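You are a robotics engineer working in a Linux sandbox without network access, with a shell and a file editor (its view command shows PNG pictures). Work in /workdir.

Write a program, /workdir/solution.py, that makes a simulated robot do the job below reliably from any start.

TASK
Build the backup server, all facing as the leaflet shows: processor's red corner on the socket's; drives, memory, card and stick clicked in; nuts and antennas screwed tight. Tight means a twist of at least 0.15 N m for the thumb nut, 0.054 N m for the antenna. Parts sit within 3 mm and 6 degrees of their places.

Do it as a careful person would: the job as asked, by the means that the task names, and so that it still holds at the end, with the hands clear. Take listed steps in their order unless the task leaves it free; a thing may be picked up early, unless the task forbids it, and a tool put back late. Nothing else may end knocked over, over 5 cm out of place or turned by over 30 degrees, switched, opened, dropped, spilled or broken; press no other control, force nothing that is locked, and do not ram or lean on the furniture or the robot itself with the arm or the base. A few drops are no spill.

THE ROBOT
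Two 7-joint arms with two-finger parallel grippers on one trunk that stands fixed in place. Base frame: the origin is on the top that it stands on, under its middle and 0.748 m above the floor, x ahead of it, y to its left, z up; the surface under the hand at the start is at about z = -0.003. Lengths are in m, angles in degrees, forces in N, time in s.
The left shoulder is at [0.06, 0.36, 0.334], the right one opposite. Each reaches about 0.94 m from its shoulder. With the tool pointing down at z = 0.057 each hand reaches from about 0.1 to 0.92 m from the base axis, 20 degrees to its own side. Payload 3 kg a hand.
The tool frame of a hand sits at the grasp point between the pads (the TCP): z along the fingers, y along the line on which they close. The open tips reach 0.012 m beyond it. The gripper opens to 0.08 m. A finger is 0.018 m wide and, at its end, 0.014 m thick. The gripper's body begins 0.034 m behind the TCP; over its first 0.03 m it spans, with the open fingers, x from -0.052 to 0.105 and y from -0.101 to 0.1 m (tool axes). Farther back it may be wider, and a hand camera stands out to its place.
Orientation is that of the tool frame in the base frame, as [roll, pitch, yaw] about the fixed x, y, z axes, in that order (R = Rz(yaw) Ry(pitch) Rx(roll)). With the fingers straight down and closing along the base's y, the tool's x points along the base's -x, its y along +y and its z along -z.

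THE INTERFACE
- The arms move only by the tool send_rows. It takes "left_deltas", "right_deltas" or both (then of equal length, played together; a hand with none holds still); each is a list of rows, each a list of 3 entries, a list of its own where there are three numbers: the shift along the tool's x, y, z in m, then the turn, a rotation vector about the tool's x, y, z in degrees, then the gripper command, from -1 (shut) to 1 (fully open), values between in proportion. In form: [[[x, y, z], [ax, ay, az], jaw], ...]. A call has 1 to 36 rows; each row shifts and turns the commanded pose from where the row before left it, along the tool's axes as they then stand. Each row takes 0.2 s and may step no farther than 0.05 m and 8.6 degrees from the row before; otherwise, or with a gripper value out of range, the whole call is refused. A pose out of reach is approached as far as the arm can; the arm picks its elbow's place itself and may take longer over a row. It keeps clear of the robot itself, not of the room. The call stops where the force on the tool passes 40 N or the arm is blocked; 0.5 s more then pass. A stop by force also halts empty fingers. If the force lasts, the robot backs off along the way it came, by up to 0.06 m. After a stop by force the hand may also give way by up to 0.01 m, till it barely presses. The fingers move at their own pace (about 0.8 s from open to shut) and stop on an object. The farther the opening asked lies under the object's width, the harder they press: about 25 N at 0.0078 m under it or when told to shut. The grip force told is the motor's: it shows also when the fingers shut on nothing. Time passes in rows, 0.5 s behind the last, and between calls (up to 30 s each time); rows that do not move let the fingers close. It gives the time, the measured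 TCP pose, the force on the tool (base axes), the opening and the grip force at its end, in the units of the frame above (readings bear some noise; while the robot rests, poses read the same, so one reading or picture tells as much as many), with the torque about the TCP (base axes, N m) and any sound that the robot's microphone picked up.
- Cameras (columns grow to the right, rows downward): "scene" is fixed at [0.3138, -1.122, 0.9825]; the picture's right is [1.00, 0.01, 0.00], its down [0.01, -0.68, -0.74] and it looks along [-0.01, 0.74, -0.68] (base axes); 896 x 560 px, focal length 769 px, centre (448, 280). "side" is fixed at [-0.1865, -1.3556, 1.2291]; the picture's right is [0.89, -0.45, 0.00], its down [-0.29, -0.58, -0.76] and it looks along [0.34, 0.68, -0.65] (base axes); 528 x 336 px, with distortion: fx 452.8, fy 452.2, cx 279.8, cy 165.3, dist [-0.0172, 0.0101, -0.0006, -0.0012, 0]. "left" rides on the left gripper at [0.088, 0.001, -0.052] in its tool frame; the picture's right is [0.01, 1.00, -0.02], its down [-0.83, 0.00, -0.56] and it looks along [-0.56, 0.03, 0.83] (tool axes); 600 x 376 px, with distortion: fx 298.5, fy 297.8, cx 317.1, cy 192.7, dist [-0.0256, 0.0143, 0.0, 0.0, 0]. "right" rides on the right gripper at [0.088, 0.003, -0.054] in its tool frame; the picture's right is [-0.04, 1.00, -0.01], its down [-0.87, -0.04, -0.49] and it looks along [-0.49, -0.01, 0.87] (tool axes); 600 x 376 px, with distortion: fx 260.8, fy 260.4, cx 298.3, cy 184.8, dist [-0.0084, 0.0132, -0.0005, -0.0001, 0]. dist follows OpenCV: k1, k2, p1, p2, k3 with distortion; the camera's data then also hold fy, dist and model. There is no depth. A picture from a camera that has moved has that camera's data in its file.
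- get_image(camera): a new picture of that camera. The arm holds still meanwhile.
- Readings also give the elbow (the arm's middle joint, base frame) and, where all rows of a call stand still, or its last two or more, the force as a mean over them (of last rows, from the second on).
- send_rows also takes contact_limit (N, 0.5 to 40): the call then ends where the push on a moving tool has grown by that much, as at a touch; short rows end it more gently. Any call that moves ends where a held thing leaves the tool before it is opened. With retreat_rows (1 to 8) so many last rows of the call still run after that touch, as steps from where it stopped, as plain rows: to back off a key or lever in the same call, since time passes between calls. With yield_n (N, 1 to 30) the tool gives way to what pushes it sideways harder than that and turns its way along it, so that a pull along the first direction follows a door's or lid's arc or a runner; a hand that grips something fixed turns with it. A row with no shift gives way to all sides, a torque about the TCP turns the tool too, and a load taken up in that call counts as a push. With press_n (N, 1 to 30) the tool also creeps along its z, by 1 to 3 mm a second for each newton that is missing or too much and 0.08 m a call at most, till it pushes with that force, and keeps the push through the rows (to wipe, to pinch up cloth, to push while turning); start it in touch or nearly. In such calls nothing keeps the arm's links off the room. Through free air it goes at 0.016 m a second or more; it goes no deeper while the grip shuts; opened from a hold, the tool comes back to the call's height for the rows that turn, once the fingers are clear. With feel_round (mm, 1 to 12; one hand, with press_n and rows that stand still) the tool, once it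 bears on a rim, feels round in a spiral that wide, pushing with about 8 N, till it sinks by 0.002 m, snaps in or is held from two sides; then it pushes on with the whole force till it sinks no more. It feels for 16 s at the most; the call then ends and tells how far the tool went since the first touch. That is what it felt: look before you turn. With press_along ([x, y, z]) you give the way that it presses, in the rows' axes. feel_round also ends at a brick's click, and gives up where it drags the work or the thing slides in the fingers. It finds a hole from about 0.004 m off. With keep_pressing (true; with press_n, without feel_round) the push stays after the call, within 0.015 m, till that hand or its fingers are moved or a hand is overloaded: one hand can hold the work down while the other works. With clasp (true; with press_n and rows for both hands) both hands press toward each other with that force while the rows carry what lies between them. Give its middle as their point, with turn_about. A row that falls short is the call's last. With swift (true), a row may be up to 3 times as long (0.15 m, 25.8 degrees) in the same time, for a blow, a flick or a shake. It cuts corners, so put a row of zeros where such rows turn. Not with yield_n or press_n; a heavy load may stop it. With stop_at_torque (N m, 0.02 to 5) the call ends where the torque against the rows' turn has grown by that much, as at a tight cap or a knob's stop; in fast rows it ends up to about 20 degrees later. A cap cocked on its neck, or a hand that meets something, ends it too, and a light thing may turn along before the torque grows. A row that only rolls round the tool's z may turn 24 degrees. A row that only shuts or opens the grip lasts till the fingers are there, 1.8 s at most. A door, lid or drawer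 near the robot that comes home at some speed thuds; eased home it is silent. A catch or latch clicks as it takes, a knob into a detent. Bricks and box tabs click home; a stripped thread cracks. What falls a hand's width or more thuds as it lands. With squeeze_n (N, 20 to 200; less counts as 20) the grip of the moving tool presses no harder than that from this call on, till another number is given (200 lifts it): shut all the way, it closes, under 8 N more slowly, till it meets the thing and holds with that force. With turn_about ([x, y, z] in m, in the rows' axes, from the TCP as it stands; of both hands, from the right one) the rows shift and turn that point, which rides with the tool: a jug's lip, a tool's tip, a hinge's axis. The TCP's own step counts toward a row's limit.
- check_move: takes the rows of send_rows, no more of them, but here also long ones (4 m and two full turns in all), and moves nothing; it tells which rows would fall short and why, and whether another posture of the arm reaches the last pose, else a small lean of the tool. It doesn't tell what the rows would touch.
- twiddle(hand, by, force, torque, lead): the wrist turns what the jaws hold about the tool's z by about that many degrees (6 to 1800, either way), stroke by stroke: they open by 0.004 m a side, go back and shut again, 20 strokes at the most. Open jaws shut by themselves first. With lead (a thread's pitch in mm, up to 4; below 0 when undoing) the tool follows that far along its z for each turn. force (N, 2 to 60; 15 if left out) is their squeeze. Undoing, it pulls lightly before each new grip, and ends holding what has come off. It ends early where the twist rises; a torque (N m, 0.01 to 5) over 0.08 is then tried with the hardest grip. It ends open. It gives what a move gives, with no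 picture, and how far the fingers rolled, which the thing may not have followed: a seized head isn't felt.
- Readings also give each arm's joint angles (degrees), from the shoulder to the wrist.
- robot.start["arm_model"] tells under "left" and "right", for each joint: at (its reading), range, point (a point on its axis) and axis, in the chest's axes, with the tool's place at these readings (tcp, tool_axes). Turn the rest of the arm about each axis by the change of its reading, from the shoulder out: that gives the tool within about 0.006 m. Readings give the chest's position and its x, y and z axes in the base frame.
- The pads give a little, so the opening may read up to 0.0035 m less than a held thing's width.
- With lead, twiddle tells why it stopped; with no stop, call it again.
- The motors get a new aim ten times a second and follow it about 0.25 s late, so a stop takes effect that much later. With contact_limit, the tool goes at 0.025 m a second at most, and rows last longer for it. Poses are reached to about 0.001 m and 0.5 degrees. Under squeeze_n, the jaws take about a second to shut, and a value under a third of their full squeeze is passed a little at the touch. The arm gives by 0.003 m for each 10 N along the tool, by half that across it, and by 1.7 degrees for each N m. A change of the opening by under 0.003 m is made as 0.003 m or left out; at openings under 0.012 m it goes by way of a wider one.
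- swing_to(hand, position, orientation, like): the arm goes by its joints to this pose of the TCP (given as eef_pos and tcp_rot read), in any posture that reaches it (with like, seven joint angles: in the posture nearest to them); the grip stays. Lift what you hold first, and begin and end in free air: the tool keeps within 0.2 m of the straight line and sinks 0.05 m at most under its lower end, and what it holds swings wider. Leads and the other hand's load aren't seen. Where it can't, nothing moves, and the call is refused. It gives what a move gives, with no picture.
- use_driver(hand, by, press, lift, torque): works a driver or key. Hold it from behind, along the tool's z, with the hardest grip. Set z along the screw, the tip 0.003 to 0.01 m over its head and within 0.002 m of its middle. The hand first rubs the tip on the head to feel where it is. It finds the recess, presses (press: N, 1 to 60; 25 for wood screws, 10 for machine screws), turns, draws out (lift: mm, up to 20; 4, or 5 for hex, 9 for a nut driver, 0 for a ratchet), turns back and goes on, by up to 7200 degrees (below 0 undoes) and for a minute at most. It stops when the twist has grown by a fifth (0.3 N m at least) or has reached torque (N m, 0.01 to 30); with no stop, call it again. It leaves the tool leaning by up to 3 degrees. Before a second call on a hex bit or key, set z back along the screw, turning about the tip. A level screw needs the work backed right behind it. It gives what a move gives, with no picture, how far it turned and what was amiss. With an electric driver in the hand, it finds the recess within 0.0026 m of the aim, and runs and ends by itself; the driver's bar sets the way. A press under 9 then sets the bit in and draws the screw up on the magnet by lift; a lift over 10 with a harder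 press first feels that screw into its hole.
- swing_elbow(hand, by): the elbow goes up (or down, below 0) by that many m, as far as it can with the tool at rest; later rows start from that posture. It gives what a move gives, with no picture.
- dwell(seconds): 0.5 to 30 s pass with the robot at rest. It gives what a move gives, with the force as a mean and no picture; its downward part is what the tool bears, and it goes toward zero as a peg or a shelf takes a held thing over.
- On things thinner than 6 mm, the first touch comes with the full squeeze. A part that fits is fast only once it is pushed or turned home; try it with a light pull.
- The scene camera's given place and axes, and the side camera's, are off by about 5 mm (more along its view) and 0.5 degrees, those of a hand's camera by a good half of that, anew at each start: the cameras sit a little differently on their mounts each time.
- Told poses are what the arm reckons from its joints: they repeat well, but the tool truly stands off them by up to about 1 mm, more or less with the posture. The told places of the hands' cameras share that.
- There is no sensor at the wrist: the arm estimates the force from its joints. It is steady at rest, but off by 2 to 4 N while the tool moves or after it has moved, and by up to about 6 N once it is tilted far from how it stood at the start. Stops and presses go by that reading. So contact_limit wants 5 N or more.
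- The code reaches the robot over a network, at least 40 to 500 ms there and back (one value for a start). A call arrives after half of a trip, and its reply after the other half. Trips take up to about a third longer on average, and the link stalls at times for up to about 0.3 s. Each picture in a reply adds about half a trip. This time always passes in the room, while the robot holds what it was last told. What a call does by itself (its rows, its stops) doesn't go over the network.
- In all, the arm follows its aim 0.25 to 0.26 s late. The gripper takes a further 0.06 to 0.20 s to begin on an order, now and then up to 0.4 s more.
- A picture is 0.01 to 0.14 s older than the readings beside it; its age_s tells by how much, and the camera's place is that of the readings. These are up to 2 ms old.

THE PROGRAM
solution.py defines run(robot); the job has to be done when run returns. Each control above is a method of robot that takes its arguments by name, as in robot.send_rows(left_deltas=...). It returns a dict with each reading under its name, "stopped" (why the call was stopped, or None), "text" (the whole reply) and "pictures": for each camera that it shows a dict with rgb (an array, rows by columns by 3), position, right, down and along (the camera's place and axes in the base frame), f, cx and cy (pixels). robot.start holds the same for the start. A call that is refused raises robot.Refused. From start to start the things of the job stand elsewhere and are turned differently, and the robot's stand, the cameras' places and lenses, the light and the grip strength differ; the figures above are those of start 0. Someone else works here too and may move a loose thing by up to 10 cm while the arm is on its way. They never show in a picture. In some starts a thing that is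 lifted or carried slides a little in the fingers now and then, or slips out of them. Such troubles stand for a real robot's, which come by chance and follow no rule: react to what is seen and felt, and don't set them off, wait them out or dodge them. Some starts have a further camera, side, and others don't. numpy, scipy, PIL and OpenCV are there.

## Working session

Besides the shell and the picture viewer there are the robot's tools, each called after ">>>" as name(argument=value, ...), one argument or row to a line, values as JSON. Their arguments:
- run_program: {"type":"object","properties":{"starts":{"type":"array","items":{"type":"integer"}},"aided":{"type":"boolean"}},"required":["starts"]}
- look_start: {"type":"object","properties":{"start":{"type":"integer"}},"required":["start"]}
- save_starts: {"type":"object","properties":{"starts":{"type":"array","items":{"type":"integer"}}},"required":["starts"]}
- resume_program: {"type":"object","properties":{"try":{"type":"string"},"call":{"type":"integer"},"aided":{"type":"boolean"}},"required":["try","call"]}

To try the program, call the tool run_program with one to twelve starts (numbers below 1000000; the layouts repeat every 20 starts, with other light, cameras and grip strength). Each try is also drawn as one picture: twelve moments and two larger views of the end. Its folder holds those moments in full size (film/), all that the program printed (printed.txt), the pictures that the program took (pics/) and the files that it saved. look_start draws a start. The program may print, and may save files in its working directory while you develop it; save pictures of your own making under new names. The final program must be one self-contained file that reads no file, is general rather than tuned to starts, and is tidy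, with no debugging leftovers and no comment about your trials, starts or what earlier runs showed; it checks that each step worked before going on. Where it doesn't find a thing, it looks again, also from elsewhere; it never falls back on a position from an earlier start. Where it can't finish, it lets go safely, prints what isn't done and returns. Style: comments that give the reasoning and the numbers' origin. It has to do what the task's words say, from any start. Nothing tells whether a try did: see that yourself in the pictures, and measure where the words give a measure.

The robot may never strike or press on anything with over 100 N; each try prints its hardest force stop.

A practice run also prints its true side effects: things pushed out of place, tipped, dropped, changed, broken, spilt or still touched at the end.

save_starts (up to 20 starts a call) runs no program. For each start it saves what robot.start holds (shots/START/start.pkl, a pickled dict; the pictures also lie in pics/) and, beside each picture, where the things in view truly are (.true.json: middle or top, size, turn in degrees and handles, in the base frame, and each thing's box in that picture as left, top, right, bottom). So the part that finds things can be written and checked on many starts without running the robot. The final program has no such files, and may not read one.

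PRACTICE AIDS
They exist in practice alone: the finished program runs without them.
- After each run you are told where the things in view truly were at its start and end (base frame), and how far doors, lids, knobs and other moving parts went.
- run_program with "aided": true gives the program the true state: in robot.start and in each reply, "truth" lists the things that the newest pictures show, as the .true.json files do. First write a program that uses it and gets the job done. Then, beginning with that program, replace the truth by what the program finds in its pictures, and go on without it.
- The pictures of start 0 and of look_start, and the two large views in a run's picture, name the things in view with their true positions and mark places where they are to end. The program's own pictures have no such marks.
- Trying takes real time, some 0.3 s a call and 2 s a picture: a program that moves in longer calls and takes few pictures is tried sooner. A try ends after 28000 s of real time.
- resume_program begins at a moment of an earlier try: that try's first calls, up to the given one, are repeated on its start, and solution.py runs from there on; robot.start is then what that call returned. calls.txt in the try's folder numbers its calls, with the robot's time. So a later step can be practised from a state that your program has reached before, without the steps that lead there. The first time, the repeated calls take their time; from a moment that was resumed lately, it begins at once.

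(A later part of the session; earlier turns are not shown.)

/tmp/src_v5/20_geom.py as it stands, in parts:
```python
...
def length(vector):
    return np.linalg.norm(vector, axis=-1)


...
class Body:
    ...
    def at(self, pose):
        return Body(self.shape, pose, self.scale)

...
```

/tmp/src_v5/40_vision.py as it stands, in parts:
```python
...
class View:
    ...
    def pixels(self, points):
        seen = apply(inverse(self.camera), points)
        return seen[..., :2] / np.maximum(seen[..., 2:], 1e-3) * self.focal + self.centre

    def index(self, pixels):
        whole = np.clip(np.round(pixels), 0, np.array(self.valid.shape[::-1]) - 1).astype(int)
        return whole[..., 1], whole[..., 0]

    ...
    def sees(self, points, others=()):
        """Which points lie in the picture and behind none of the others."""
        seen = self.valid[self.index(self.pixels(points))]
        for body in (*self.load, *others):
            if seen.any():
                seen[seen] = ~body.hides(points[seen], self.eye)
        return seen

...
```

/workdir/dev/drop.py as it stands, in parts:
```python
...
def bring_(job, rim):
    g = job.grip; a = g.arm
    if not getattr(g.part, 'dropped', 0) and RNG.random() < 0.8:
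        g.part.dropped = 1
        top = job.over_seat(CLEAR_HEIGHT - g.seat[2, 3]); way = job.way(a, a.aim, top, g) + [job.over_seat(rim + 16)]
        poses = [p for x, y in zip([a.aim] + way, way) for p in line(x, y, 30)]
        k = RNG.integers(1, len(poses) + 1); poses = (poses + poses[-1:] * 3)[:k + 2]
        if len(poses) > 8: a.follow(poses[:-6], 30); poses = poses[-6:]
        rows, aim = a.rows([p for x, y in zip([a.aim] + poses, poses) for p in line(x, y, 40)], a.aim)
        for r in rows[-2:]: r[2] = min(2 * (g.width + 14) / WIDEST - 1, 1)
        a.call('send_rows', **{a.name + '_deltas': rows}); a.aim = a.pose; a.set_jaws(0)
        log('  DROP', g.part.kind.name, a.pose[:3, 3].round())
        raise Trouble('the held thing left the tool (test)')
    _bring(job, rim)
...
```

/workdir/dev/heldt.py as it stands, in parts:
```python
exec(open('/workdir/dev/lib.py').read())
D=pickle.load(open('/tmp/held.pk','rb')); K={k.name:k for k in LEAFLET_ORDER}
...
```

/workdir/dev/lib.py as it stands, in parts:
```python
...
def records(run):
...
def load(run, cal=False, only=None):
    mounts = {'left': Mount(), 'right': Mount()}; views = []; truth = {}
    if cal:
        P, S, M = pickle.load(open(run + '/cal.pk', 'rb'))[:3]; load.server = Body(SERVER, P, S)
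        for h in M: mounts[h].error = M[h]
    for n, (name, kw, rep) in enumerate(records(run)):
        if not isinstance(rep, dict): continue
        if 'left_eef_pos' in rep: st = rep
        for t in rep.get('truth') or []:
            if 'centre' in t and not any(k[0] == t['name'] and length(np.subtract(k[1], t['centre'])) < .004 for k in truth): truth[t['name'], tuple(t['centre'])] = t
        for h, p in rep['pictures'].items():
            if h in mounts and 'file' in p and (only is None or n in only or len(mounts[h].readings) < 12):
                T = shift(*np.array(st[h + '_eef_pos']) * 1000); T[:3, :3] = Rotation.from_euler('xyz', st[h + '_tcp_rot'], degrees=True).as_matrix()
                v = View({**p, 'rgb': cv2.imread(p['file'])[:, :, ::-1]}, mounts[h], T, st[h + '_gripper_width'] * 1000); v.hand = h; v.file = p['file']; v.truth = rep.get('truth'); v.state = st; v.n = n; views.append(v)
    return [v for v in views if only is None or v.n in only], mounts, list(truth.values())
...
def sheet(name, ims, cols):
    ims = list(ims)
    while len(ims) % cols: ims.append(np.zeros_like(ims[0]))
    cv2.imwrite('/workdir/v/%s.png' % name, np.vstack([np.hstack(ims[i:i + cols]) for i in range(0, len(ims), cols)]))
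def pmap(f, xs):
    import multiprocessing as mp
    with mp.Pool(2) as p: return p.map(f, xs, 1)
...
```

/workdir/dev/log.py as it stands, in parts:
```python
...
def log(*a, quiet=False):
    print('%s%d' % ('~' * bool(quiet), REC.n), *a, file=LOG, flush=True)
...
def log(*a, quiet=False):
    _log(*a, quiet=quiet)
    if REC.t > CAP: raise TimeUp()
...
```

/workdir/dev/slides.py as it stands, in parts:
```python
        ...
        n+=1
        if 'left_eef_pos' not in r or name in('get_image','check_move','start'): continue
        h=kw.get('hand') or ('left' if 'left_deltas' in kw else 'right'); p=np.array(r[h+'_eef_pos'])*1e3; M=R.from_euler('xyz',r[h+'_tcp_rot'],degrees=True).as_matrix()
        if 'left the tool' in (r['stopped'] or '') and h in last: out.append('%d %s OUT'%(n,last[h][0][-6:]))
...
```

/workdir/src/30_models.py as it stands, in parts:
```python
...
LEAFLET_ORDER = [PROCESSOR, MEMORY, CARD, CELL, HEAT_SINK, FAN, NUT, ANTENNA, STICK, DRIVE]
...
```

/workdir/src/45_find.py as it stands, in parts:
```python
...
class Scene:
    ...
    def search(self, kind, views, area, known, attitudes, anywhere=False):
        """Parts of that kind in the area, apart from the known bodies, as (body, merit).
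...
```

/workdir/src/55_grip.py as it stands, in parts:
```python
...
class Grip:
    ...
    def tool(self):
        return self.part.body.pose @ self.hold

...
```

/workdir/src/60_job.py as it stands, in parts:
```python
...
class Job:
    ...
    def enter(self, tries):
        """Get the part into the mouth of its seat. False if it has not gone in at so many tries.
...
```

>>> run_program(
  starts=[120,122,124,127,130,133,134,137],
  aided=true,
)

```text
start 120: the program ran to its end; ended at 3370 s after 1714 calls; force stops 1, the hardest at 40 N; side effects: none; picture: runs/035_start120/film.png
truly, at the start (base frame, m): backup server middle [0.343, -0.105, 0.038], turned -2.0 degrees; coin cell middle [0.216, 0.164, 0.015], turned -2.0 degrees; processor middle [0.28, 0.126, 0.017], turned -172.0 degrees; heat sink middle [0.328, 0.266, 0.019], turned -84.0 degrees; cooling fan middle [0.42, 0.276, 0.011], turned -84.0 degrees; hard drive middle [0.265, -0.365, 0.056], turned -174.0 degrees; hard drive middle [0.315, -0.359, 0.056], turned -174.0 degrees; hard drive middle [0.366, -0.354, 0.056], turned -174.0 degrees; hard drive middle [0.417, -0.348, 0.056], turned -174.0 degrees; memory module middle [0.196, 0.256, 0.021], turned 96.0 degrees; memory module middle [0.246, 0.262, 0.021], turned 96.0 degrees; network card middle [0.282, -0.491, 0.029], turned -174.0 degrees; boot stick middle [0.362, -0.488, 0.031], turned -95.0 degrees; thumb nut middle [0.405, 0.116, 0.013], turned 134.0 degrees; antenna middle [0.494, -0.35, 0.056], turned -174.0 degrees; thumb nut middle [0.471, 0.162, 0.013], turned 70.0 degrees
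truly, at the end (base frame, m): backup server middle [0.343, -0.105, 0.038], turned -2.0 degrees; coin cell middle [0.33, -0.157, 0.029], turned 179.0 degrees; processor middle [0.257, -0.14, 0.023], turned -2.0 degrees; heat sink middle [0.256, -0.14, 0.04], turned 178.0 degrees; cooling fan middle [0.257, -0.14, 0.061], turned 178.0 degrees; hard drive middle [0.378, -0.11, 0.069], turned -2.0 degrees; hard drive middle [0.376, -0.237, 0.015], turned -92.0 degrees; hard drive middle [0.366, -0.353, 0.056], turned -173.0 degrees; hard drive middle [0.417, -0.347, 0.056], turned -173.0 degrees; memory module middle [0.26, -0.048, 0.035], turned 178.0 degrees; memory module middle [0.259, -0.078, 0.035], turned -2.0 degrees; network card middle [0.333, -0.064, 0.043], turned -1.0 degrees; boot stick middle [0.418, -0.175, 0.045], turned 178.0 degrees; thumb nut middle [0.294, -0.141, 0.079], turned 76.0 degrees; antenna middle [0.373, 0.1, 0.003], turned 89.0 degrees; thumb nut middle [0.308, -0.106, 0.025], turned -52.0 degrees
TIME UP

start 122: the program ran to its end; ended at 2561 s after 1380 calls; force stops 1, the hardest at 40 N; side effects: none; picture: runs/035_start122/film.png
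truly, at the start (base frame, m): backup server middle [0.259, 0.06, 0.037], turned 0.0 degrees; processor middle [0.336, 0.231, 0.017], turned 1.0 degrees; heat sink middle [0.398, 0.361, 0.019], turned -89.0 degrees; cooling fan middle [0.484, 0.362, 0.012], turned -89.0 degrees; hard drive middle [0.237, -0.266, 0.054], turned -2.0 degrees; hard drive middle [0.285, -0.267, 0.054], turned -2.0 degrees; hard drive middle [0.333, -0.269, 0.054], turned -2.0 degrees; hard drive middle [0.381, -0.271, 0.054], turned -2.0 degrees; memory module middle [0.284, 0.374, 0.021], turned 87.0 degrees; memory module middle [0.329, 0.365, 0.021], turned 90.0 degrees; network card middle [0.236, -0.386, 0.029], turned 178.0 degrees; boot stick middle [0.321, -0.385, 0.031], turned 72.0 degrees; thumb nut middle [0.41, 0.219, 0.014], turned -160.0 degrees; antenna middle [0.428, -0.282, 0.054], turned 101.0 degrees; thumb nut middle [0.475, 0.151, 0.006], turned -122.0 degrees; antenna middle [0.449, -0.369, 0.054], turned 178.0 degrees
truly, at the end (base frame, m): backup server middle [0.259, 0.059, 0.037], turned 1.0 degrees; coin cell middle [0.248, 0.01, 0.028], turned 1.0 degrees; processor middle [0.18, 0.024, 0.023], turned 1.0 degrees; heat sink middle [0.18, 0.024, 0.039], turned -180.0 degrees; cooling fan middle [0.18, 0.024, 0.058], turned -179.0 degrees; hard drive middle [0.372, 0.057, 0.066], turned 1.0 degrees; hard drive middle [0.292, 0.056, 0.066], turned 0.0 degrees; hard drive middle [0.319, 0.056, 0.066], turned 1.0 degrees; hard drive middle [0.345, 0.056, 0.066], turned 1.0 degrees; memory module middle [0.179, 0.11, 0.035], turned 0.0 degrees; memory module middle [0.179, 0.082, 0.034], turned 1.0 degrees; network card middle [0.248, 0.098, 0.041], turned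 0.0 degrees; boot stick middle [0.333, -0.003, 0.043], turned 179.0 degrees; thumb nut middle [0.255, 0.053, 0.024], turned -16.0 degrees; antenna middle [0.34, 0.16, 0.018], turned 178.0 degrees; thumb nut middle [0.214, 0.024, 0.076], turned -126.0 degrees
Not done: antenna, thumb nut

start 124: the program ran to its end; ended at 2917 s after 1686 calls; force stops 0; side effects: none; picture: runs/035_start124/film.png
truly, at the start (base frame, m): backup server middle [0.305, -0.003, 0.037], turned -120.0 degrees; coin cell middle [0.234, 0.271, 0.016], turned -179.0 degrees; processor middle [0.295, 0.237, 0.018], turned 8.0 degrees; heat sink middle [0.353, 0.362, 0.02], turned -89.0 degrees; cooling fan middle [0.437, 0.364, 0.013], turned -89.0 degrees; hard drive middle [0.243, -0.258, 0.054], turned 0.0 degrees; hard drive middle [0.289, -0.258, 0.054], turned 0.0 degrees; hard drive middle [0.319, -0.263, 0.054], turned -3.0 degrees; hard drive middle [0.361, -0.263, 0.054], turned 14.0 degrees; memory module middle [0.243, 0.353, 0.022], turned 85.0 degrees; memory module middle [0.302, 0.366, 0.022], turned 98.0 degrees; network card middle [0.247, -0.374, 0.029], turned -180.0 degrees; boot stick middle [0.32, -0.383, 0.031], turned 80.0 degrees; thumb nut middle [0.342, 0.243, 0.015], turned 17.0 degrees; antenna middle [0.448, -0.286, 0.054], turned -17.0 degrees; thumb nut middle [0.451, 0.231, 0.015], turned -147.0 degrees
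truly, at the end (base frame, m): backup server middle [0.303, -0.003, 0.037], turned -120.0 degrees; coin cell middle [0.269, 0.029, 0.029], turned 60.0 degrees; processor middle [0.313, 0.08, 0.024], turned -120.0 degrees; heat sink middle [0.312, 0.08, 0.039], turned -120.0 degrees; cooling fan middle [0.369, 0.092, 0.04], turned -128.0 degrees; hard drive middle [0.483, -0.148, 0.004], turned -17.0 degrees; hard drive middle [0.271, -0.051, 0.066], turned -120.0 degrees; hard drive middle [0.258, -0.074, 0.066], turned -120.0 degrees; hard drive middle [0.246, -0.096, 0.066], turned -120.0 degrees; memory module middle [0.385, 0.039, 0.035], turned 60.0 degrees; memory module middle [0.361, 0.053, 0.034], turned -120.0 degrees; network card middle [0.517, -0.218, 0.002], turned -33.0 degrees; boot stick middle [0.215, -0.033, 0.044], turned -120.0 degrees; thumb nut middle [0.296, 0.052, 0.076], turned -23.0 degrees; antenna middle [0.424, -0.194, 0.005], turned 90.0 degrees; thumb nut middle [0.33, 0.11, 0.076], turned -157.0 degrees
Not done: hard drive, network card

start 127: the program ran to its end; ended at 3301 s after 1631 calls; force stops 0; side effects: the hand isn't clear of server antenna1; picture: runs/035_start127/film.png
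truly, at the start (base frame, m): backup server middle [0.31, 0.006, 0.037], turned -99.0 degrees; coin cell middle [0.274, 0.273, 0.013], turned -4.0 degrees; processor middle [0.334, 0.233, 0.015], turned 14.0 degrees; heat sink middle [0.405, 0.369, 0.017], turned -93.0 degrees; cooling fan middle [0.499, 0.365, 0.009], turned -93.0 degrees; hard drive middle [0.24, -0.247, 0.055], turned -4.0 degrees; hard drive middle [0.27, -0.271, 0.055], turned 8.0 degrees; hard drive middle [0.344, -0.255, 0.055], turned -4.0 degrees; hard drive middle [0.375, -0.252, 0.055], turned 3.0 degrees; memory module middle [0.283, 0.381, 0.019], turned 95.0 degrees; memory module middle [0.342, 0.371, 0.019], turned 87.0 degrees; network card middle [0.234, -0.378, 0.028], turned 176.0 degrees; boot stick middle [0.322, -0.387, 0.03], turned 99.0 degrees; thumb nut middle [0.463, 0.231, 0.011], turned 105.0 degrees; antenna middle [0.465, -0.248, 0.055], turned -49.0 degrees; thumb nut middle [0.436, 0.211, 0.011], turned 104.0 degrees
truly, at the end (base frame, m): backup server middle [0.31, 0.006, 0.037], turned -99.0 degrees; coin cell middle [0.26, 0.026, 0.027], turned -99.0 degrees; processor middle [0.296, 0.022, 0.017], turned -7.0 degrees; heat sink middle [0.286, 0.097, 0.037], turned -98.0 degrees; cooling fan middle [0.286, 0.097, 0.058], turned -99.0 degrees; hard drive middle [0.178, -0.069, 0.017], turned 166.0 degrees; hard drive middle [0.234, -0.182, 0.016], turned 85.0 degrees; hard drive middle [0.248, -0.146, 0.042], turned -101.0 degrees; hard drive middle [0.288, -0.115, 0.07], turned -99.0 degrees; memory module middle [0.429, 0.072, -0.004], turned 81.0 degrees; memory module middle [0.379, 0.083, 0.033], turned 81.0 degrees; network card middle [0.353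, 0.011, 0.042], turned -99.0 degrees; boot stick middle [0.322, -0.387, 0.03], turned 99.0 degrees; thumb nut middle [0.291, 0.134, 0.08], turned 122.0 degrees; antenna middle [0.532, -0.179, 0.001], turned -146.0 degrees; thumb nut middle [0.28, 0.06, 0.08], turned 135.0 degrees
TIME UP

start 130: the program ran to its end; ended at 3335 s after 2013 calls; force stops 3, the hardest at 55 N; side effects: none; picture: runs/035_start130/film.png
truly, at the start (base frame, m): backup server middle [0.291, -0.074, 0.041], turned -31.0 degrees; coin cell middle [0.276, 0.212, 0.017], turned 174.0 degrees; processor middle [0.33, 0.177, 0.019], turned 161.0 degrees; heat sink middle [0.407, 0.311, 0.021], turned -94.0 degrees; cooling fan middle [0.501, 0.305, 0.013], turned -94.0 degrees; hard drive middle [0.213, -0.31, 0.059], turned 0.0 degrees; hard drive middle [0.285, -0.302, 0.059], turned -4.0 degrees; hard drive middle [0.316, -0.302, 0.059], turned -4.0 degrees; hard drive middle [0.389, -0.309, 0.059], turned -4.0 degrees; memory module middle [0.285, 0.324, 0.023], turned 79.0 degrees; memory module middle [0.333, 0.31, 0.023], turned 82.0 degrees; network card middle [0.228, -0.429, 0.032], turned 176.0 degrees; boot stick middle [0.277, -0.445, 0.034], turned -100.0 degrees; thumb nut middle [0.411, 0.149, 0.015], turned 119.0 degrees; antenna middle [0.445, -0.336, 0.059], turned -77.0 degrees; thumb nut middle [0.511, 0.155, 0.015], turned 83.0 degrees
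truly, at the end (base frame, m): backup server middle [0.291, -0.074, 0.041], turned -31.0 degrees; coin cell middle [0.254, -0.111, 0.031], turned 149.0 degrees; processor middle [0.198, -0.061, 0.025], turned -32.0 degrees; heat sink middle [0.198, -0.061, 0.043], turned 149.0 degrees; cooling fan middle [0.198, -0.06, 0.064], turned -31.0 degrees; hard drive middle [0.319, -0.096, 0.073], turned -31.0 degrees; hard drive middle [0.422, -0.089, 0.107], turned 49.0 degrees; hard drive middle [0.338, -0.303, 0.042], turned -4.0 degrees; hard drive middle [0.369, -0.126, 0.073], turned -31.0 degrees; memory module middle [0.239, 0.006, 0.03], turned 149.0 degrees; memory module middle [0.333, 0.31, 0.023], turned 82.0 degrees; network card middle [0.304, -0.032, 0.046], turned -31.0 degrees; boot stick middle [0.324, -0.173, 0.048], turned 149.0 degrees; thumb nut middle [0.23, -0.08, 0.084], turned 81.0 degrees; antenna middle [0.36, -0.033, 0.085], turned -41.0 degrees; thumb nut middle [0.166, -0.041, 0.084], turned 37.0 degrees
TIME UP

start 133: the program ran to its end; ended at 2374 s after 1382 calls; force stops 0; side effects: none; picture: runs/035_start133/film.png
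truly, at the start (base frame, m): backup server middle [0.317, -0.136, 0.04], turned -148.0 degrees; coin cell middle [0.207, 0.142, 0.017], turned -2.0 degrees; processor middle [0.295, 0.099, 0.019], turned -168.0 degrees; heat sink middle [0.332, 0.247, 0.021], turned -80.0 degrees; cooling fan middle [0.422, 0.264, 0.013], turned -80.0 degrees; hard drive middle [0.288, -0.38, 0.058], turned 7.0 degrees; hard drive middle [0.339, -0.374, 0.058], turned 7.0 degrees; hard drive middle [0.389, -0.368, 0.058], turned 7.0 degrees; hard drive middle [0.457, -0.358, 0.058], turned 7.0 degrees; memory module middle [0.208, 0.231, 0.023], turned 100.0 degrees; memory module middle [0.232, 0.239, 0.023], turned 90.0 degrees; network card middle [0.305, -0.506, 0.031], turned -173.0 degrees; boot stick middle [0.364, -0.519, 0.033], turned -70.0 degrees; thumb nut middle [0.422, 0.093, 0.015], turned 9.0 degrees; antenna middle [0.518, -0.364, 0.058], turned -173.0 degrees; thumb nut middle [0.463, 0.15, 0.015], turned -8.0 degrees
truly, at the end (base frame, m): backup server middle [0.317, -0.136, 0.04], turned -148.0 degrees; coin cell middle [0.3, -0.087, 0.03], turned 32.0 degrees; processor middle [0.369, -0.06, 0.025], turned -148.0 degrees; heat sink middle [0.37, -0.059, 0.042], turned -148.0 degrees; cooling fan middle [0.37, -0.059, 0.062], turned -148.0 degrees; hard drive middle [0.213, -0.197, 0.071], turned -148.0 degrees; hard drive middle [0.333, 0.027, 0.017], turned 122.0 degrees; hard drive middle [0.387, -0.34, 0.066], turned 6.0 degrees; hard drive middle [0.237, -0.181, 0.071], turned -148.0 degrees; memory module middle [0.418, -0.138, 0.036], turned 32.0 degrees; memory module middle [0.402, -0.112, 0.037], turned 32.0 degrees; network card middle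 [0.348, -0.165, 0.044], turned -148.0 degrees; boot stick middle [0.215, -0.12, 0.047], turned 32.0 degrees; thumb nut middle [0.338, -0.079, 0.082], turned 2.0 degrees; antenna middle [0.323, -0.214, 0.084], turned -153.0 degrees; thumb nut middle [0.401, -0.04, 0.082], turned -28.0 degrees
Not done: antenna

start 134: the program ran to its end; ended at 3303 s after 1793 calls; force stops 3, the hardest at 40 N; side effects: the hand isn't clear of server stick; picture: runs/035_start134/film.png
truly, at the start (base frame, m): backup server middle [0.233, -0.118, 0.038], turned 94.0 degrees; coin cell middle [0.201, 0.141, 0.017], turned -169.0 degrees; processor middle [0.252, 0.123, 0.018], turned 6.0 degrees; heat sink middle [0.29, 0.268, 0.021], turned -79.0 degrees; cooling fan middle [0.375, 0.284, 0.013], turned -79.0 degrees; hard drive middle [0.258, -0.37, 0.055], turned 9.0 degrees; hard drive middle [0.288, -0.362, 0.055], turned 6.0 degrees; hard drive middle [0.335, -0.357, 0.055], turned 6.0 degrees; hard drive middle [0.363, -0.353, 0.055], turned 15.0 degrees; memory module middle [0.193, 0.237, 0.023], turned 105.0 degrees; memory module middle [0.214, 0.258, 0.023], turned 101.0 degrees; network card middle [0.256, -0.486, 0.03], turned -174.0 degrees; boot stick middle [0.329, -0.481, 0.032], turned 97.0 degrees; thumb nut middle [0.421, 0.1, 0.007], turned 47.0 degrees; antenna middle [0.449, -0.331, 0.055], turned 140.0 degrees; thumb nut middle [0.434, 0.169, 0.015], turned 56.0 degrees
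truly, at the end (base frame, m): backup server middle [0.234, -0.114, 0.038], turned 96.0 degrees; coin cell middle [0.284, -0.121, 0.029], turned -84.0 degrees; processor middle [0.277, -0.19, 0.024], turned 96.0 degrees; heat sink middle [0.277, -0.19, 0.04], turned -84.0 degrees; cooling fan middle [0.277, -0.191, 0.059], turned -84.0 degrees; hard drive middle [0.227, -0.001, 0.069], turned 95.0 degrees; hard drive middle [0.229, -0.028, 0.068], turned 96.0 degrees; hard drive middle [0.232, -0.055, 0.068], turned 96.0 degrees; hard drive middle [0.235, -0.081, 0.068], turned 96.0 degrees; memory module middle [0.216, -0.033, 0.118], turned 93.0 degrees; memory module middle [0.191, -0.198, 0.035], turned 96.0 degrees; network card middle [0.197, -0.129, 0.044], turned 95.0 degrees; boot stick middle [0.356, -0.466, 0.011], turned 118.0 degrees; thumb nut middle [0.273, -0.156, 0.078], turned -16.0 degrees; antenna middle [0.219, -0.106, 0.027], turned 74.0 degrees; thumb nut middle [0.28, -0.224, 0.078], turned -1.0 degrees
TIME UP

start 137: the program ran to its end; ended at 3301 s after 1742 calls; force stops 4, the hardest at 54 N; side effects: the hand isn't clear of server drive2; picture: runs/035_start137/film.png
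truly, at the start (base frame, m): backup server middle [0.344, -0.134, 0.036], turned 8.0 degrees; processor middle [0.308, 0.124, 0.016], turned 6.0 degrees; heat sink middle [0.356, 0.254, 0.018], turned -86.0 degrees; cooling fan middle [0.442, 0.26, 0.011], turned -86.0 degrees; hard drive middle [0.274, -0.373, 0.053], turned 4.0 degrees; hard drive middle [0.321, -0.37, 0.053], turned 4.0 degrees; hard drive middle [0.369, -0.367, 0.053], turned 4.0 degrees; hard drive middle [0.396, -0.365, 0.053], turned 14.0 degrees; memory module middle [0.244, 0.246, 0.02], turned 100.0 degrees; memory module middle [0.279, 0.253, 0.02], turned 94.0 degrees; network card middle [0.285, -0.492, 0.028], turned -176.0 degrees; boot stick middle [0.368, -0.476, 0.03], turned 84.0 degrees; thumb nut middle [0.366, 0.069, 0.005], turned 130.0 degrees; antenna middle [0.479, -0.385, 0.053], turned -74.0 degrees; thumb nut middle [0.486, 0.124, 0.013], turned -42.0 degrees; antenna middle [0.494, -0.454, 0.053], turned -176.0 degrees
truly, at the end (base frame, m): backup server middle [0.346, -0.137, 0.036], turned 9.0 degrees; coin cell middle [0.342, -0.185, 0.027], turned 10.0 degrees; processor middle [0.264, -0.176, 0.024], turned 50.0 degrees; heat sink middle [0.275, -0.185, 0.039], turned 9.0 degrees; cooling fan middle [0.273, -0.184, 0.058], turned -171.0 degrees; hard drive middle [0.458, -0.122, 0.065], turned 9.0 degrees; hard drive middle [0.454, 0.512, 0.045], turned 155.0 degrees; hard drive middle [0.37, -0.366, 0.053], turned 4.0 degrees; hard drive middle [0.397, -0.365, 0.053], turned 14.0 degrees; memory module middle [0.259, -0.099, 0.033], turned -171.0 degrees; memory module middle [0.264, -0.127, 0.033], turned 9.0 degrees; network card middle [0.329, -0.1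, 0.04], turned 9.0 degrees; boot stick middle [0.405, -0.177, 0.023], turned -7.0 degrees; thumb nut middle [0.307, -0.178, 0.075], turned 105.0 degrees; antenna middle [0.369, -0.067, 0.077], turned -4.0 degrees; thumb nut middle [0.344, -0.08, 0.023], turned 23.0 degrees
TIME UP
```

```bash
cd /workdir && cp -r src /tmp/src_v6
cat > dev/dr.py <<'E'
import sys,re
for run in sys.argv[1:]:
    print(run); cur=None; out=[]
    for l in open('/workdir/runs/%s/log.txt'%run,errors='replace'):
        m=re.match(r'~?(\d+) +(.*)',l)
        if not m: continue
        n,t=m.groups(); w=t.split()
        if t.startswith('DROP'): out.append([n+' '+t[5:t.index('[')].split()[-1]+':'])
        elif not out: continue
        elif t.startswith('TROUBLE') and '(test)' not in t: out[-1].append(n+'!'+' '.join(t.split('): ')[-1].replace('TROUBLE ','').split(';')[0].split()[:6][-2:]))
        elif t.startswith('found'):
            e=re.search(r"'\[(.*?)\] y(\S+) t(\d+)",t); sc=[x for x in w if re.match(r'0\.\d+$',x)][0]
            out[-1].append('f'+sc[1:]+('' if not e else ('X' if sum(float(x)**2 for x in e.group(1).split())>100 else 't'+e.group(3))))
        elif t.startswith('offered'): out[-1].append('HO')
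        elif t.startswith('entered'): out[-1].append('in')
        elif t.startswith('GIVEN'): out[-1].append('GIVEUP')
        elif t.startswith('MOVED'): out[-1].append('M')
    for o in out:
        r=[]
        for x in o:
            k=x.split('!')[-1]
            if r and r[-1][0].split('!')[-1]==k: r[-1][1]+=1
            else: r.append([x,1])
        print('  ',' '.join(x+('*%d'%c if c>1 else '') for x,c in r)[:230])
E
python3 dev/dr.py $(ls runs | grep 035_)
```

```text
035_start120
   122 processor:
   167 module: f.5t69 HO 226!way round 234!to its HO 270!the tool f.4t121 HO in 377!the tool f.61t0
   425 module: in
   466 card: f.63t104 HO in M*2 f.78t0 f.48t58 595!get round*4 679!to its 693!get round*3 HO in
   794 sink: f.81t0 M f.68t0 in
   894 fan: f.7t0 in M f.67t0 980!the tool f.68t0
   1018 nut: f.65t0 in
   1087 nut: f.31 f.34t45 1166!at it*8 GIVEUP
   1217 antenna: f.52t90 1265!get round*8 GIVEUP 1382!get round*9 GIVEUP
   1522 stick: f.56t0 in*2
   1634 drive: f.28 f.24
035_start122
   156 module: in
   227 module:
   284 card: f.56t72 in 343!get round HO in
   426 cell: f.53t54 in
   497 sink: f.77t0 in*2
   589 nut: f.59t4 619!at it
   640 nut: f.61t0 in 695!at it*9 GIVEUP
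   747 antenna: f.51X 769!at it
   790 antenna: f.71X in 836!at it*9 GIVEUP 866!tool passed
   870 stick: f.61t90 HO in 987!not home 1006!close on f.61t13 in
   1083 drive: f.48t90 HO in
   1174 drive: f.57t90 1233!to its HO 1264!way round HO in*2
035_start124
   123 processor: in
   192 module: f.55t90 229!get round 266!to its HO in
   354 module: 377!close on f.66t90 HO in
   533 card: f.51X 567!close on HO 600!way round f.57X 637!close on 640!at it*5 GIVEUP in
   711 sink: f.66t7 in
   786 fan: f.17 f.14 862!be seen f.18*2 GIVEUP
   963 nut: f.67t0 in
   1034 nut:
   1091 antenna: f.65t0 in
   1169 antenna: f.7X in
   1235 stick:
   1299 drive: 1324!close on f.22 f.52t90 1423!get round*7 GIVEUP in*2
   1586 drive: f.54t90 HO in
035_start127
   123 processor: f.0 f.14 202!be seen f.27 f.13 GIVEUP
   333 module: 356!close on f.58X 394!close on M f.34X M f.43t123 464!get round M f.34X M f.34X M f.35X 558!get round 561!at it
   583 module: f.47t90 651!to its HO in 709!at it*9 GIVEUP
   745 drive: M f.16 f.19 844!be seen f.17 f.2 923!drive: CRASH
   941 card: f.57t103 977!get round HO in*2
   1080 sink: f.82t0 in
   1151 fan: f.64t16 in
   1217 nut: f.67t0 in*2
   1331 antenna: f.69t90
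   1371 drive: f.21 f.19 1450!be seen f.21 f.19 1529!drive: CRASH
   1555 drive: M f.34t90 1592!at it in 1619!at it
035_start130
   155 module: 178!close on f.42X 214!close on*6 309!get round GIVEUP 328!close on*8 M f.35t122 HO in 512!tool passed GIVEUP
   547 card: f.13 f.56t90 M f.0 f.61t90 HO in*2 M f.8t0 f.15
   740 sink: f.78t0 f.24 in
   801 fan: 825!tool passed
   868 nut: f.59t0 f.64t0 in
   932 nut: f.7t0 in
   1015 antenna: f.64t0 in
   1078 antenna: f.7X in HO
   1158 stick: f.6t90 HO in
   1245 drive: f.69t0 in
   1318 drive: f.22 f.21 1398!be seen f.21 f.2 GIVEUP M f.37X M f.32t31 M f.28 f.23 1624!be seen f.37t90 1646!at it
   1666 drive: f.63t0 in 1722!tool passed M f.49t90 HO 1783!way round HO
   1806 drive: f.16 f.34X M f.33X M f.28 f.25
035_start133
   118 processor: 134!fell short
   174 module: in
   218 module: f.62t0 in*3
   376 sink: f.65t180 HO in
   467 fan: f.68t0 in
   532 nut:
   583 nut: f.65t0 in
   668 antenna: f.61t0 in
   733 antenna: f.46X in
   807 drive: f.57t0 in M f.59t55
   913 drive: f.21 f.22 993!be seen f.22*2 1072!drive: CRASH HO
   1110 drive: f.13 f.2 1189!be seen f.15 f.2 1268!drive: CRASH 1269!at it*6 GIVEUP in GIVEUP*2
035_start134
   123 processor:
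   148 drive: f.7t0 in
   217 drive:
   264 drive: M f.61t97 HO in*2 M f.34t8 432!close on M f.52t0 484!to its in
   542 module: f.33X 561!at it
   580 module: f.52t169 in 659!not home 680!tool passed*2 754!at it*9 GIVEUP 797!to its M f.65t90 HO
   868 card: f.36X M f.3 f.5t90 1021!to its HO in
   1095 cell:
   1133 sink: f.69t0 1195!where it in
   1231 fan: f.74t0 in
   1300 nut:
   1342 nut: 1398!the tool f.24 f.35X M f.51X 1523!was moved in M f.45X M f.46X M f.46X 1637!fell short*2 1672!at it*7 GIVEUP
   1762 stick: f.63t90
035_start137
   119 processor: f.17 f.15 206!be seen f.15 f.16 GIVEUP
   308 module: f.65t105 366!to its HO in 418!tool passed 463!not home
   514 module: f.6t90 HO in
   621 card: f.39t13 in
   698 cell: f.62t18 in
   769 sink: f.62t178 805!get round*4 HO in 912!not home in 953!not home in 989!not home in 1025!not home GIVEUP M f.76t0 1067!was moved
   1085 fan: f.78t0 in 1137!not home in 1173!not home in
   1218 nut: f.72t0 in
   1283 nut: f.43t47 1305!at it*8 GIVEUP in*2
   1413 stick: 1431!close on f.58t90
   1473 drive: M f.22 f.2 1570!be seen f.22*2 1649!drive: CRASH
   1667 drive: 1672!tool passed 1698!fell short*6 1716!tool passed*2
```

```bash
cd /workdir && rm -f /tmp/held.pk && cat > dev/dropset.py <<'E'
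exec(open('/workdir/dev/lib.py').read())
import re
# one entry for each first search after a part has left the hand: (run, call of the drop, kind, calls of the pictures, truth)
def one(run):
    L=[(int(m.group(1)),m.group(2)) for l in open(run+'/log.txt',errors='replace') for m in [re.match(r'~?(\d+) +(.*)',l)] if m]
    R=[r for r in records(run)]; out=[]
    R=[r for r in R if isinstance(r[2],dict)]
    for i,(n,t) in enumerate(L):
        if t.startswith('TROUBLE') and 'left the tool' in t:
            nm=[x[1] for x in L[:i] if x[1].startswith('==')][-1]; nm=[k.name for k in LEAFLET_ORDER if k.name in nm][0]
            if L[i-1][1].startswith('DROP'): nm=[k.name for k in LEAFLET_ORDER if k.name in L[i-1][1]][0]
            nxt=[x for x in L[i+1:] if x[1].startswith('found '+nm) or x[1].startswith('DROP') or x[1].startswith('entered')]
            if not nxt or not nxt[0][1].startswith('found'): continue
            m=nxt[0][0]; pics=[c for c in range(m-21,m+1) if R[c][0]=='get_image' and c>n][-6:]
            T=[]
            for c in pics[::-1]+list(range(pics[0],0,-1))[:0]:
                for x in R[c][2].get('truth') or []:
                    if 'centre' in x and not any(y['name']==x['name'] and length(np.subtract(y['centre'],x['centre']))<.004 for y in T): T.append(x)
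            kw=R[n][1]; h=kw.get('hand') or ('left' if 'left_deltas' in kw else 'right'); P=np.array(R[n][2][h+'_eef_pos'])*1e3
            old=[x for c in range(max(n-25,1),n-1) for x in R[c][2].get('truth') or [] if x['name']==nm and length(np.array(x['centre'])*1e3-np.array(R[c][2].get(h+'_eef_pos',[9,9,9]))*1e3)>0]
            cnt=lambda x:sum(length(np.subtract(y['centre'],x['centre']))<.003 and abs(y['tilt']-x['tilt'])<3 for c in range(n-3,n-1) for y in R[c][2].get('truth') or [] if y['name']==nm)
            c=sorted([x for x in T if x['name']==nm],key=lambda x:(cnt(x)>0,length(np.array(x['centre'][:2])*1e3-P[:2])))
            out.append(dict(run=run,n=n,name=nm,pics=pics,T=T,true=c[0] if c and not cnt(c[0]) else None,P=P,line=nxt[0][1]))
    return out
D=sum(pmap(one,sorted(sum([glob.glob('/workdir/runs/%s_*'%a) for a in sys.argv[1:]],[]))),[])
pickle.dump(D,open('/workdir/v/drops.pk','wb'))
for i,d in enumerate(D):
    e=re.search(r"'\[(.*?)\] y",d['line']); ok=e and sum(float(x)**2 for x in e.group(1).split())<25
    if not ok: print(i,d['run'][-3:],d['n'],d['name'].split()[-1],d['P'].round(),d['true'] and ((np.array(d['true']['centre'])*1e3).round(),d['true']['tilt']))
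print(len(D))
E
python3 dev/dropset.py 033 035 | sed 's/array//;s/  */ /g'
```

```text
1 t88 164 processor [ 394. -115. 130.] (([ 392., -114., 24.]), 0)
2 t95 121 processor [387. 37. 48.] None
6 120 167 module [244. 139. 182.] (([229., 166., 12.]), 69)
7 120 270 module [274. -41. 225.] (([291., -1., 6.]), 121)
14 120 1087 nut [292. -91. 172.] (([ 308., -105., 25.]), 45)
17 120 1634 drive [ 357. -280. 250.] (([ 376., -237., 15.]), 85)
23 122 747 antenna [322. 95. 243.] (([336., 78., 100.]), 0)
24 122 790 antenna [ 471. -257. 241.] None
30 124 533 card [360. -57. 194.] (([ 517., -218., 2.]), 90)
32 124 786 fan [341. 109. 168.] (([370., 93., 40.]), 90)
34 124 1091 antenna [ 448. -286. 177.] None
35 124 1169 antenna [ 332. -147. 240.] None
36 124 1299 drive [285. -29. 154.] (([ 483., -148., 4.]), 90)
38 127 123 processor [293. 116. 184.] (([296., 22., 17.]), 176)
39 127 333 module [379. 83. 65.] (([404., 76., 15.]), 90)
41 127 745 drive [ 288. -116. 218.] (([191., -75., 20.]), 113)
47 127 1371 drive [ 285. -182. 250.] (([ 267., -169., 42.]), 47)
49 130 155 module [246. 19. 69.] (([261., 41., 19.]), 90)
55 130 1078 antenna [ 482. -319. 249.] None
58 130 1318 drive [ 329. -187. 250.] (([ 337., -303., 53.]), 31)
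60 130 1806 drive [ 394. -142. 249.] (([422., -89., 107.]), 14)
66 133 733 antenna [ 253. -257. 174.] None
68 133 913 drive [ 389. -368. 209.] (([ 387., -340., 66.]), 51)
69 133 1110 drive [320. -90. 285.] (([333., 27., 17.]), 93)
72 134 542 module [230. -66. 183.] (([216., -36., 118.]), 90)
74 134 868 card [286. -76. 260.] (([430., 123., 13.]), 90)
77 134 1398 antenna [166. -86. 241.] (([ 219., -106., 27.]), 85)
79 137 119 processor [ 270. -179. 136.] (([ 255., -169., 25.]), 171)
89 137 1473 drive [ 456. -122. 184.] (([ 458., -118., 90.]), 6)
90
```

```bash
cd /workdir && cat > dev/dropv.py <<'E'
exec(open('/workdir/dev/lib.py').read())
D=pickle.load(open('/workdir/v/drops.pk','rb')); ims=[]
for i in map(int,sys.argv[1:]):
    d=D[i]; views,_,_=load(d['run'],cal=True,only=d['pics']); P=np.array(d['true']['centre'])*1e3
    v=min(views,key=lambda v:length((v.pixels(P)-v.centre)/[1.5,1])+300*(not v.sees(P[None])[0])); z=length(v.eye-P)/v.focal[0]*1.35
    im=cv2.resize((255*(v.rgb[:,:,::-1]/255)**.7).astype(np.uint8),None,fx=z,fy=z,interpolation=cv2.INTER_CUBIC)
    im=np.ascontiguousarray(cv2.getRectSubPix(im,(240,240),tuple(v.pixels(P)*z))[::-1,::-1]); cv2.putText(im,'%d %s'%(i,d['name'].split()[-1]),(3,14),0,.5,(0,0,255)); ims.append(im)
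sheet('a',ims,6)
E
python3 dev/dropv.py 1 6 7 14 17 30 32 36 38 39 41 47 49 58 60 68 69 72 74 77 79 89 23
```

```text
Traceback (most recent call last):
  File "/workdir/dev/dropv.py", line 5, in <module>
    v=min(views,key=lambda v:length((v.pixels(P)-v.centre)/[1.5,1])+300*(not v.sees(P[None])[0])); z=length(v.eye-P)/v.focal[0]*1.35
ValueError: min() iterable argument is empty
```

View /workdir/v/a.png

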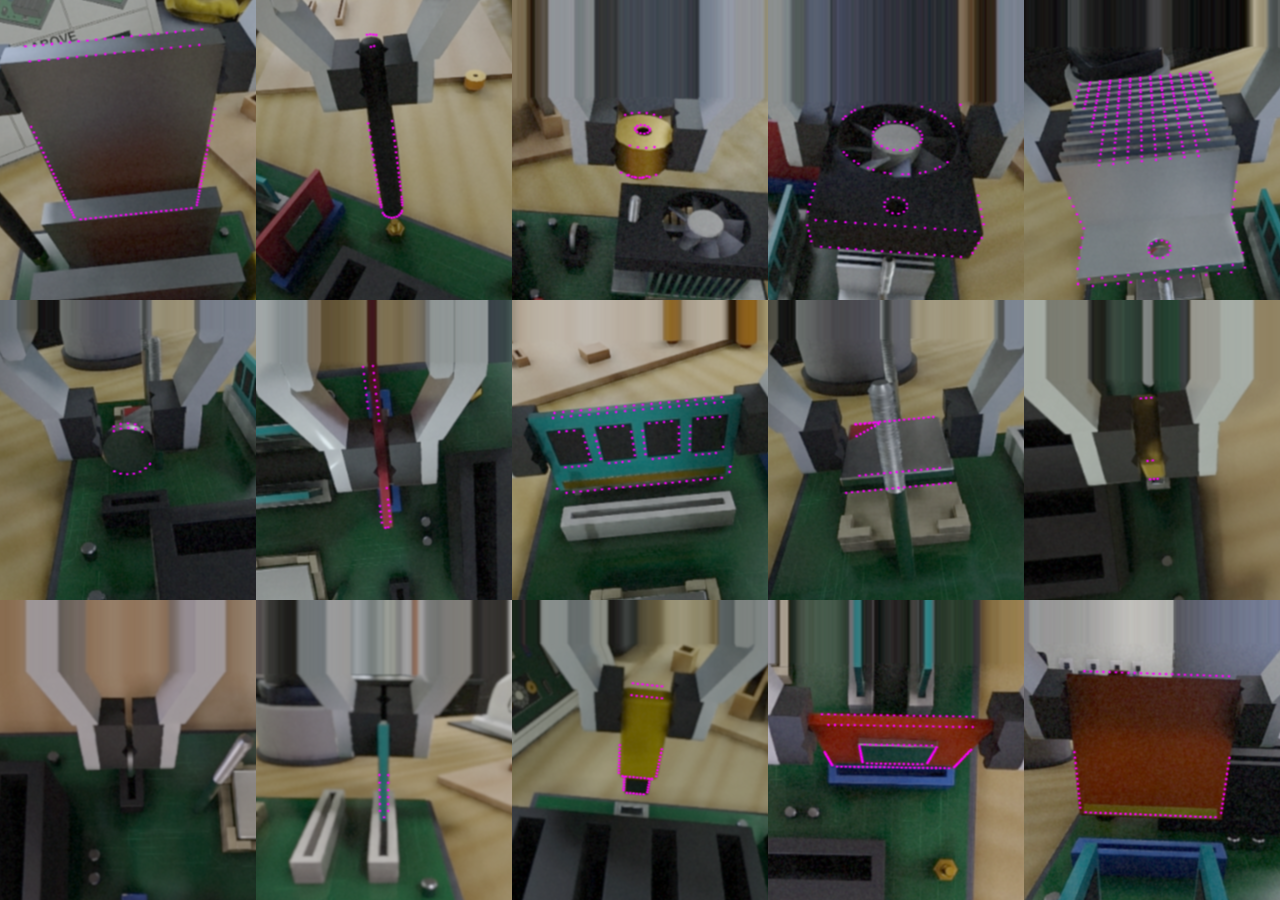

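```bash
cd /workdir && sed -i 's/    for n, (name, kw, rep) in enumerate(records(run)):/    for n, (name, kw, rep) in enumerate(r for r in records(run) if isinstance(r[2], dict)):/' dev/lib.py && for r in runs/035_*; do echo -n "$(ls $r/pics/*.png | wc -l) "; done; python3 dev/dropv.py 1 6 7 14 17 30 32 36 38 39 41 47 49 58 60 68 69 72 74 77 79 89 23; python3 - <<'E'
exec(open('/workdir/dev/lib.py').read())
print([sum(r[0]=='get_image' for r in records(x)) for x in sorted(glob.glob('/workdir/runs/035_*'))])
E
```

```text
360 249 330 378 456 296 345 366 [356, 245, 326, 374, 452, 292, 341, 362]
```

View /workdir/v/a.png

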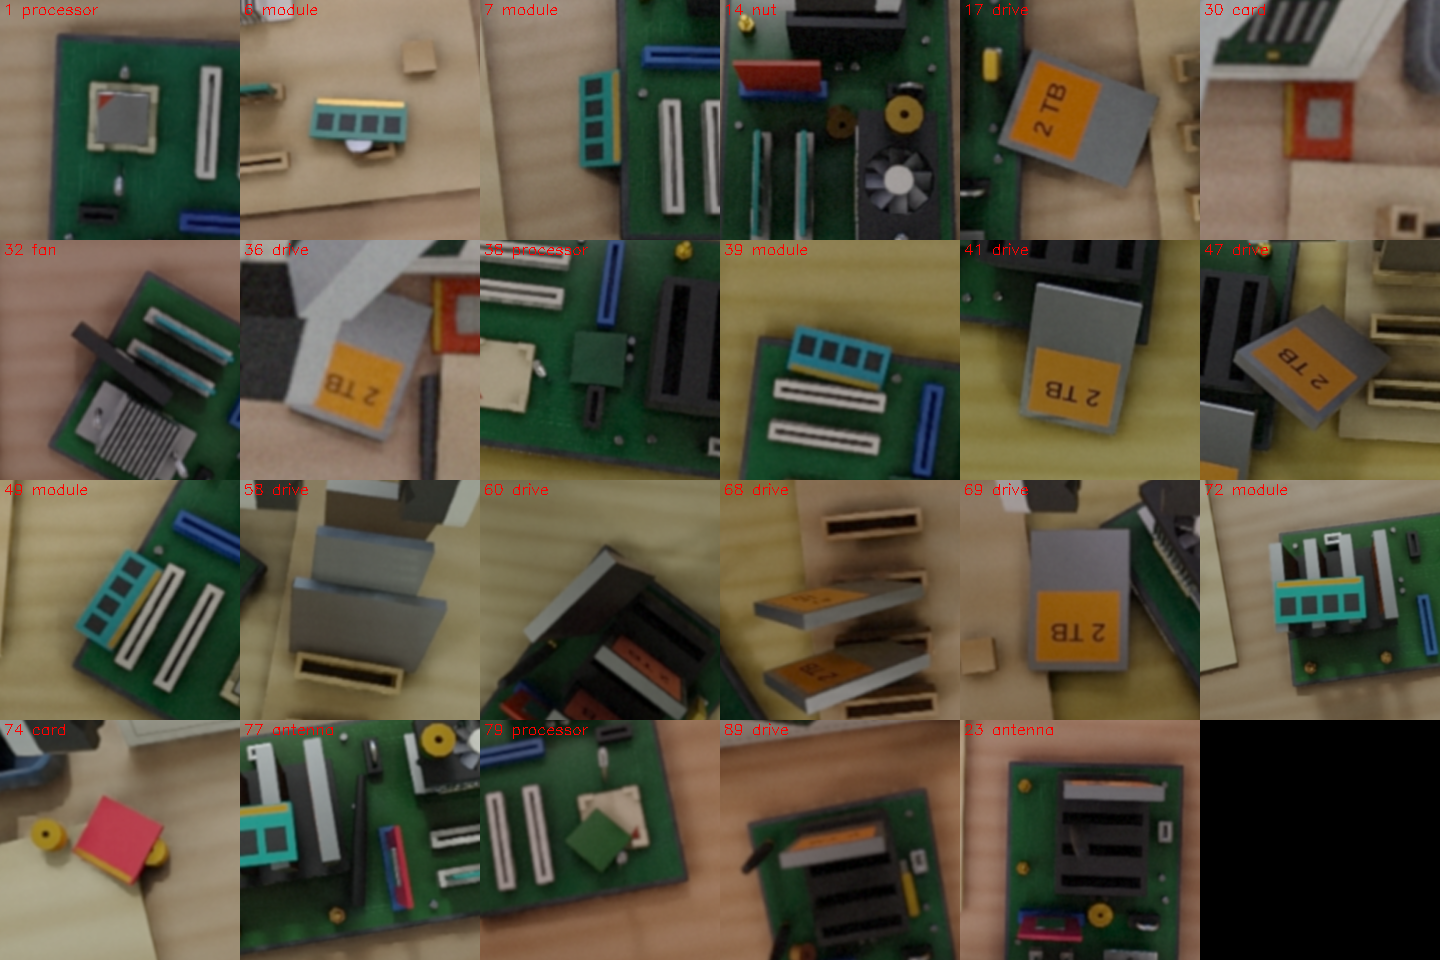

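```bash
cd /workdir && cat > dev/casev.py <<'E'
exec(open('/workdir/dev/lib.py').read())
# run:call:name[:x,y]  -> the nearest picture up to that call of the fallen thing of that name
ims=[]
for a in sys.argv[2:]:
    r,n,nm,*at=a.split(':'); run=glob.glob('/workdir/runs/%s_start%s'%(sys.argv[1],r))[0]; n=int(n)
    views,_,_=load(run,cal=True,only=range(n-25,n+1)); ts=[t for v in views[-3:] for t in v.truth if nm in t['name']]
    t=min(ts,key=lambda t:length(np.array(t['centre'][:2])*1e3-(np.array(at[0].split(','),float) if at else views[-1].tool[:2,3]))); P=np.array(t['centre'])*1e3
    v=min(views,key=lambda v:length(v.eye-P)+.5*length((v.pixels(P)-v.centre)/[1.5,1])+900*(not v.sees(P[None])[0])+200*(length(v.eye-P)<150)); z=length(v.eye-P)/v.focal[0]*1.5
    im=cv2.resize((255*(v.rgb[:,:,::-1]/255)**.6).astype(np.uint8),None,fx=z,fy=z,interpolation=cv2.INTER_CUBIC)
    im=np.ascontiguousarray(cv2.getRectSubPix(im,(240,240),tuple(v.pixels(P)*z))[::-1,::-1]); cv2.putText(im,a,(3,14),0,.5,(0,0,255)); ims.append(im)
sheet('a',ims,6)
E
python3 dev/casev.py 035 120:595:card 120:693:card 120:1166:nut:308,-105 120:1265:antenna 122:619:nut:255,53 122:343:card 122:836:antenna:340,160 124:229:module 124:640:card 124:1423:drive 127:709:module:429,72 127:977:card 130:309:module 134:754:module:216,-33 137:805:sink 137:1305:nut:344,-80 137:1460:stick 134:1793:stick
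```

```text
Traceback (most recent call last):
  File "/workdir/dev/casev.py", line 7, in <module>
    t=min(ts,key=lambda t:length(np.array(t['centre'][:2])*1e3-(np.array(at[0].split(','),float) if at else views[-1].tool[:2,3]))); P=np.array(t['centre'])*1e3
ValueError: min() iterable argument is empty
```

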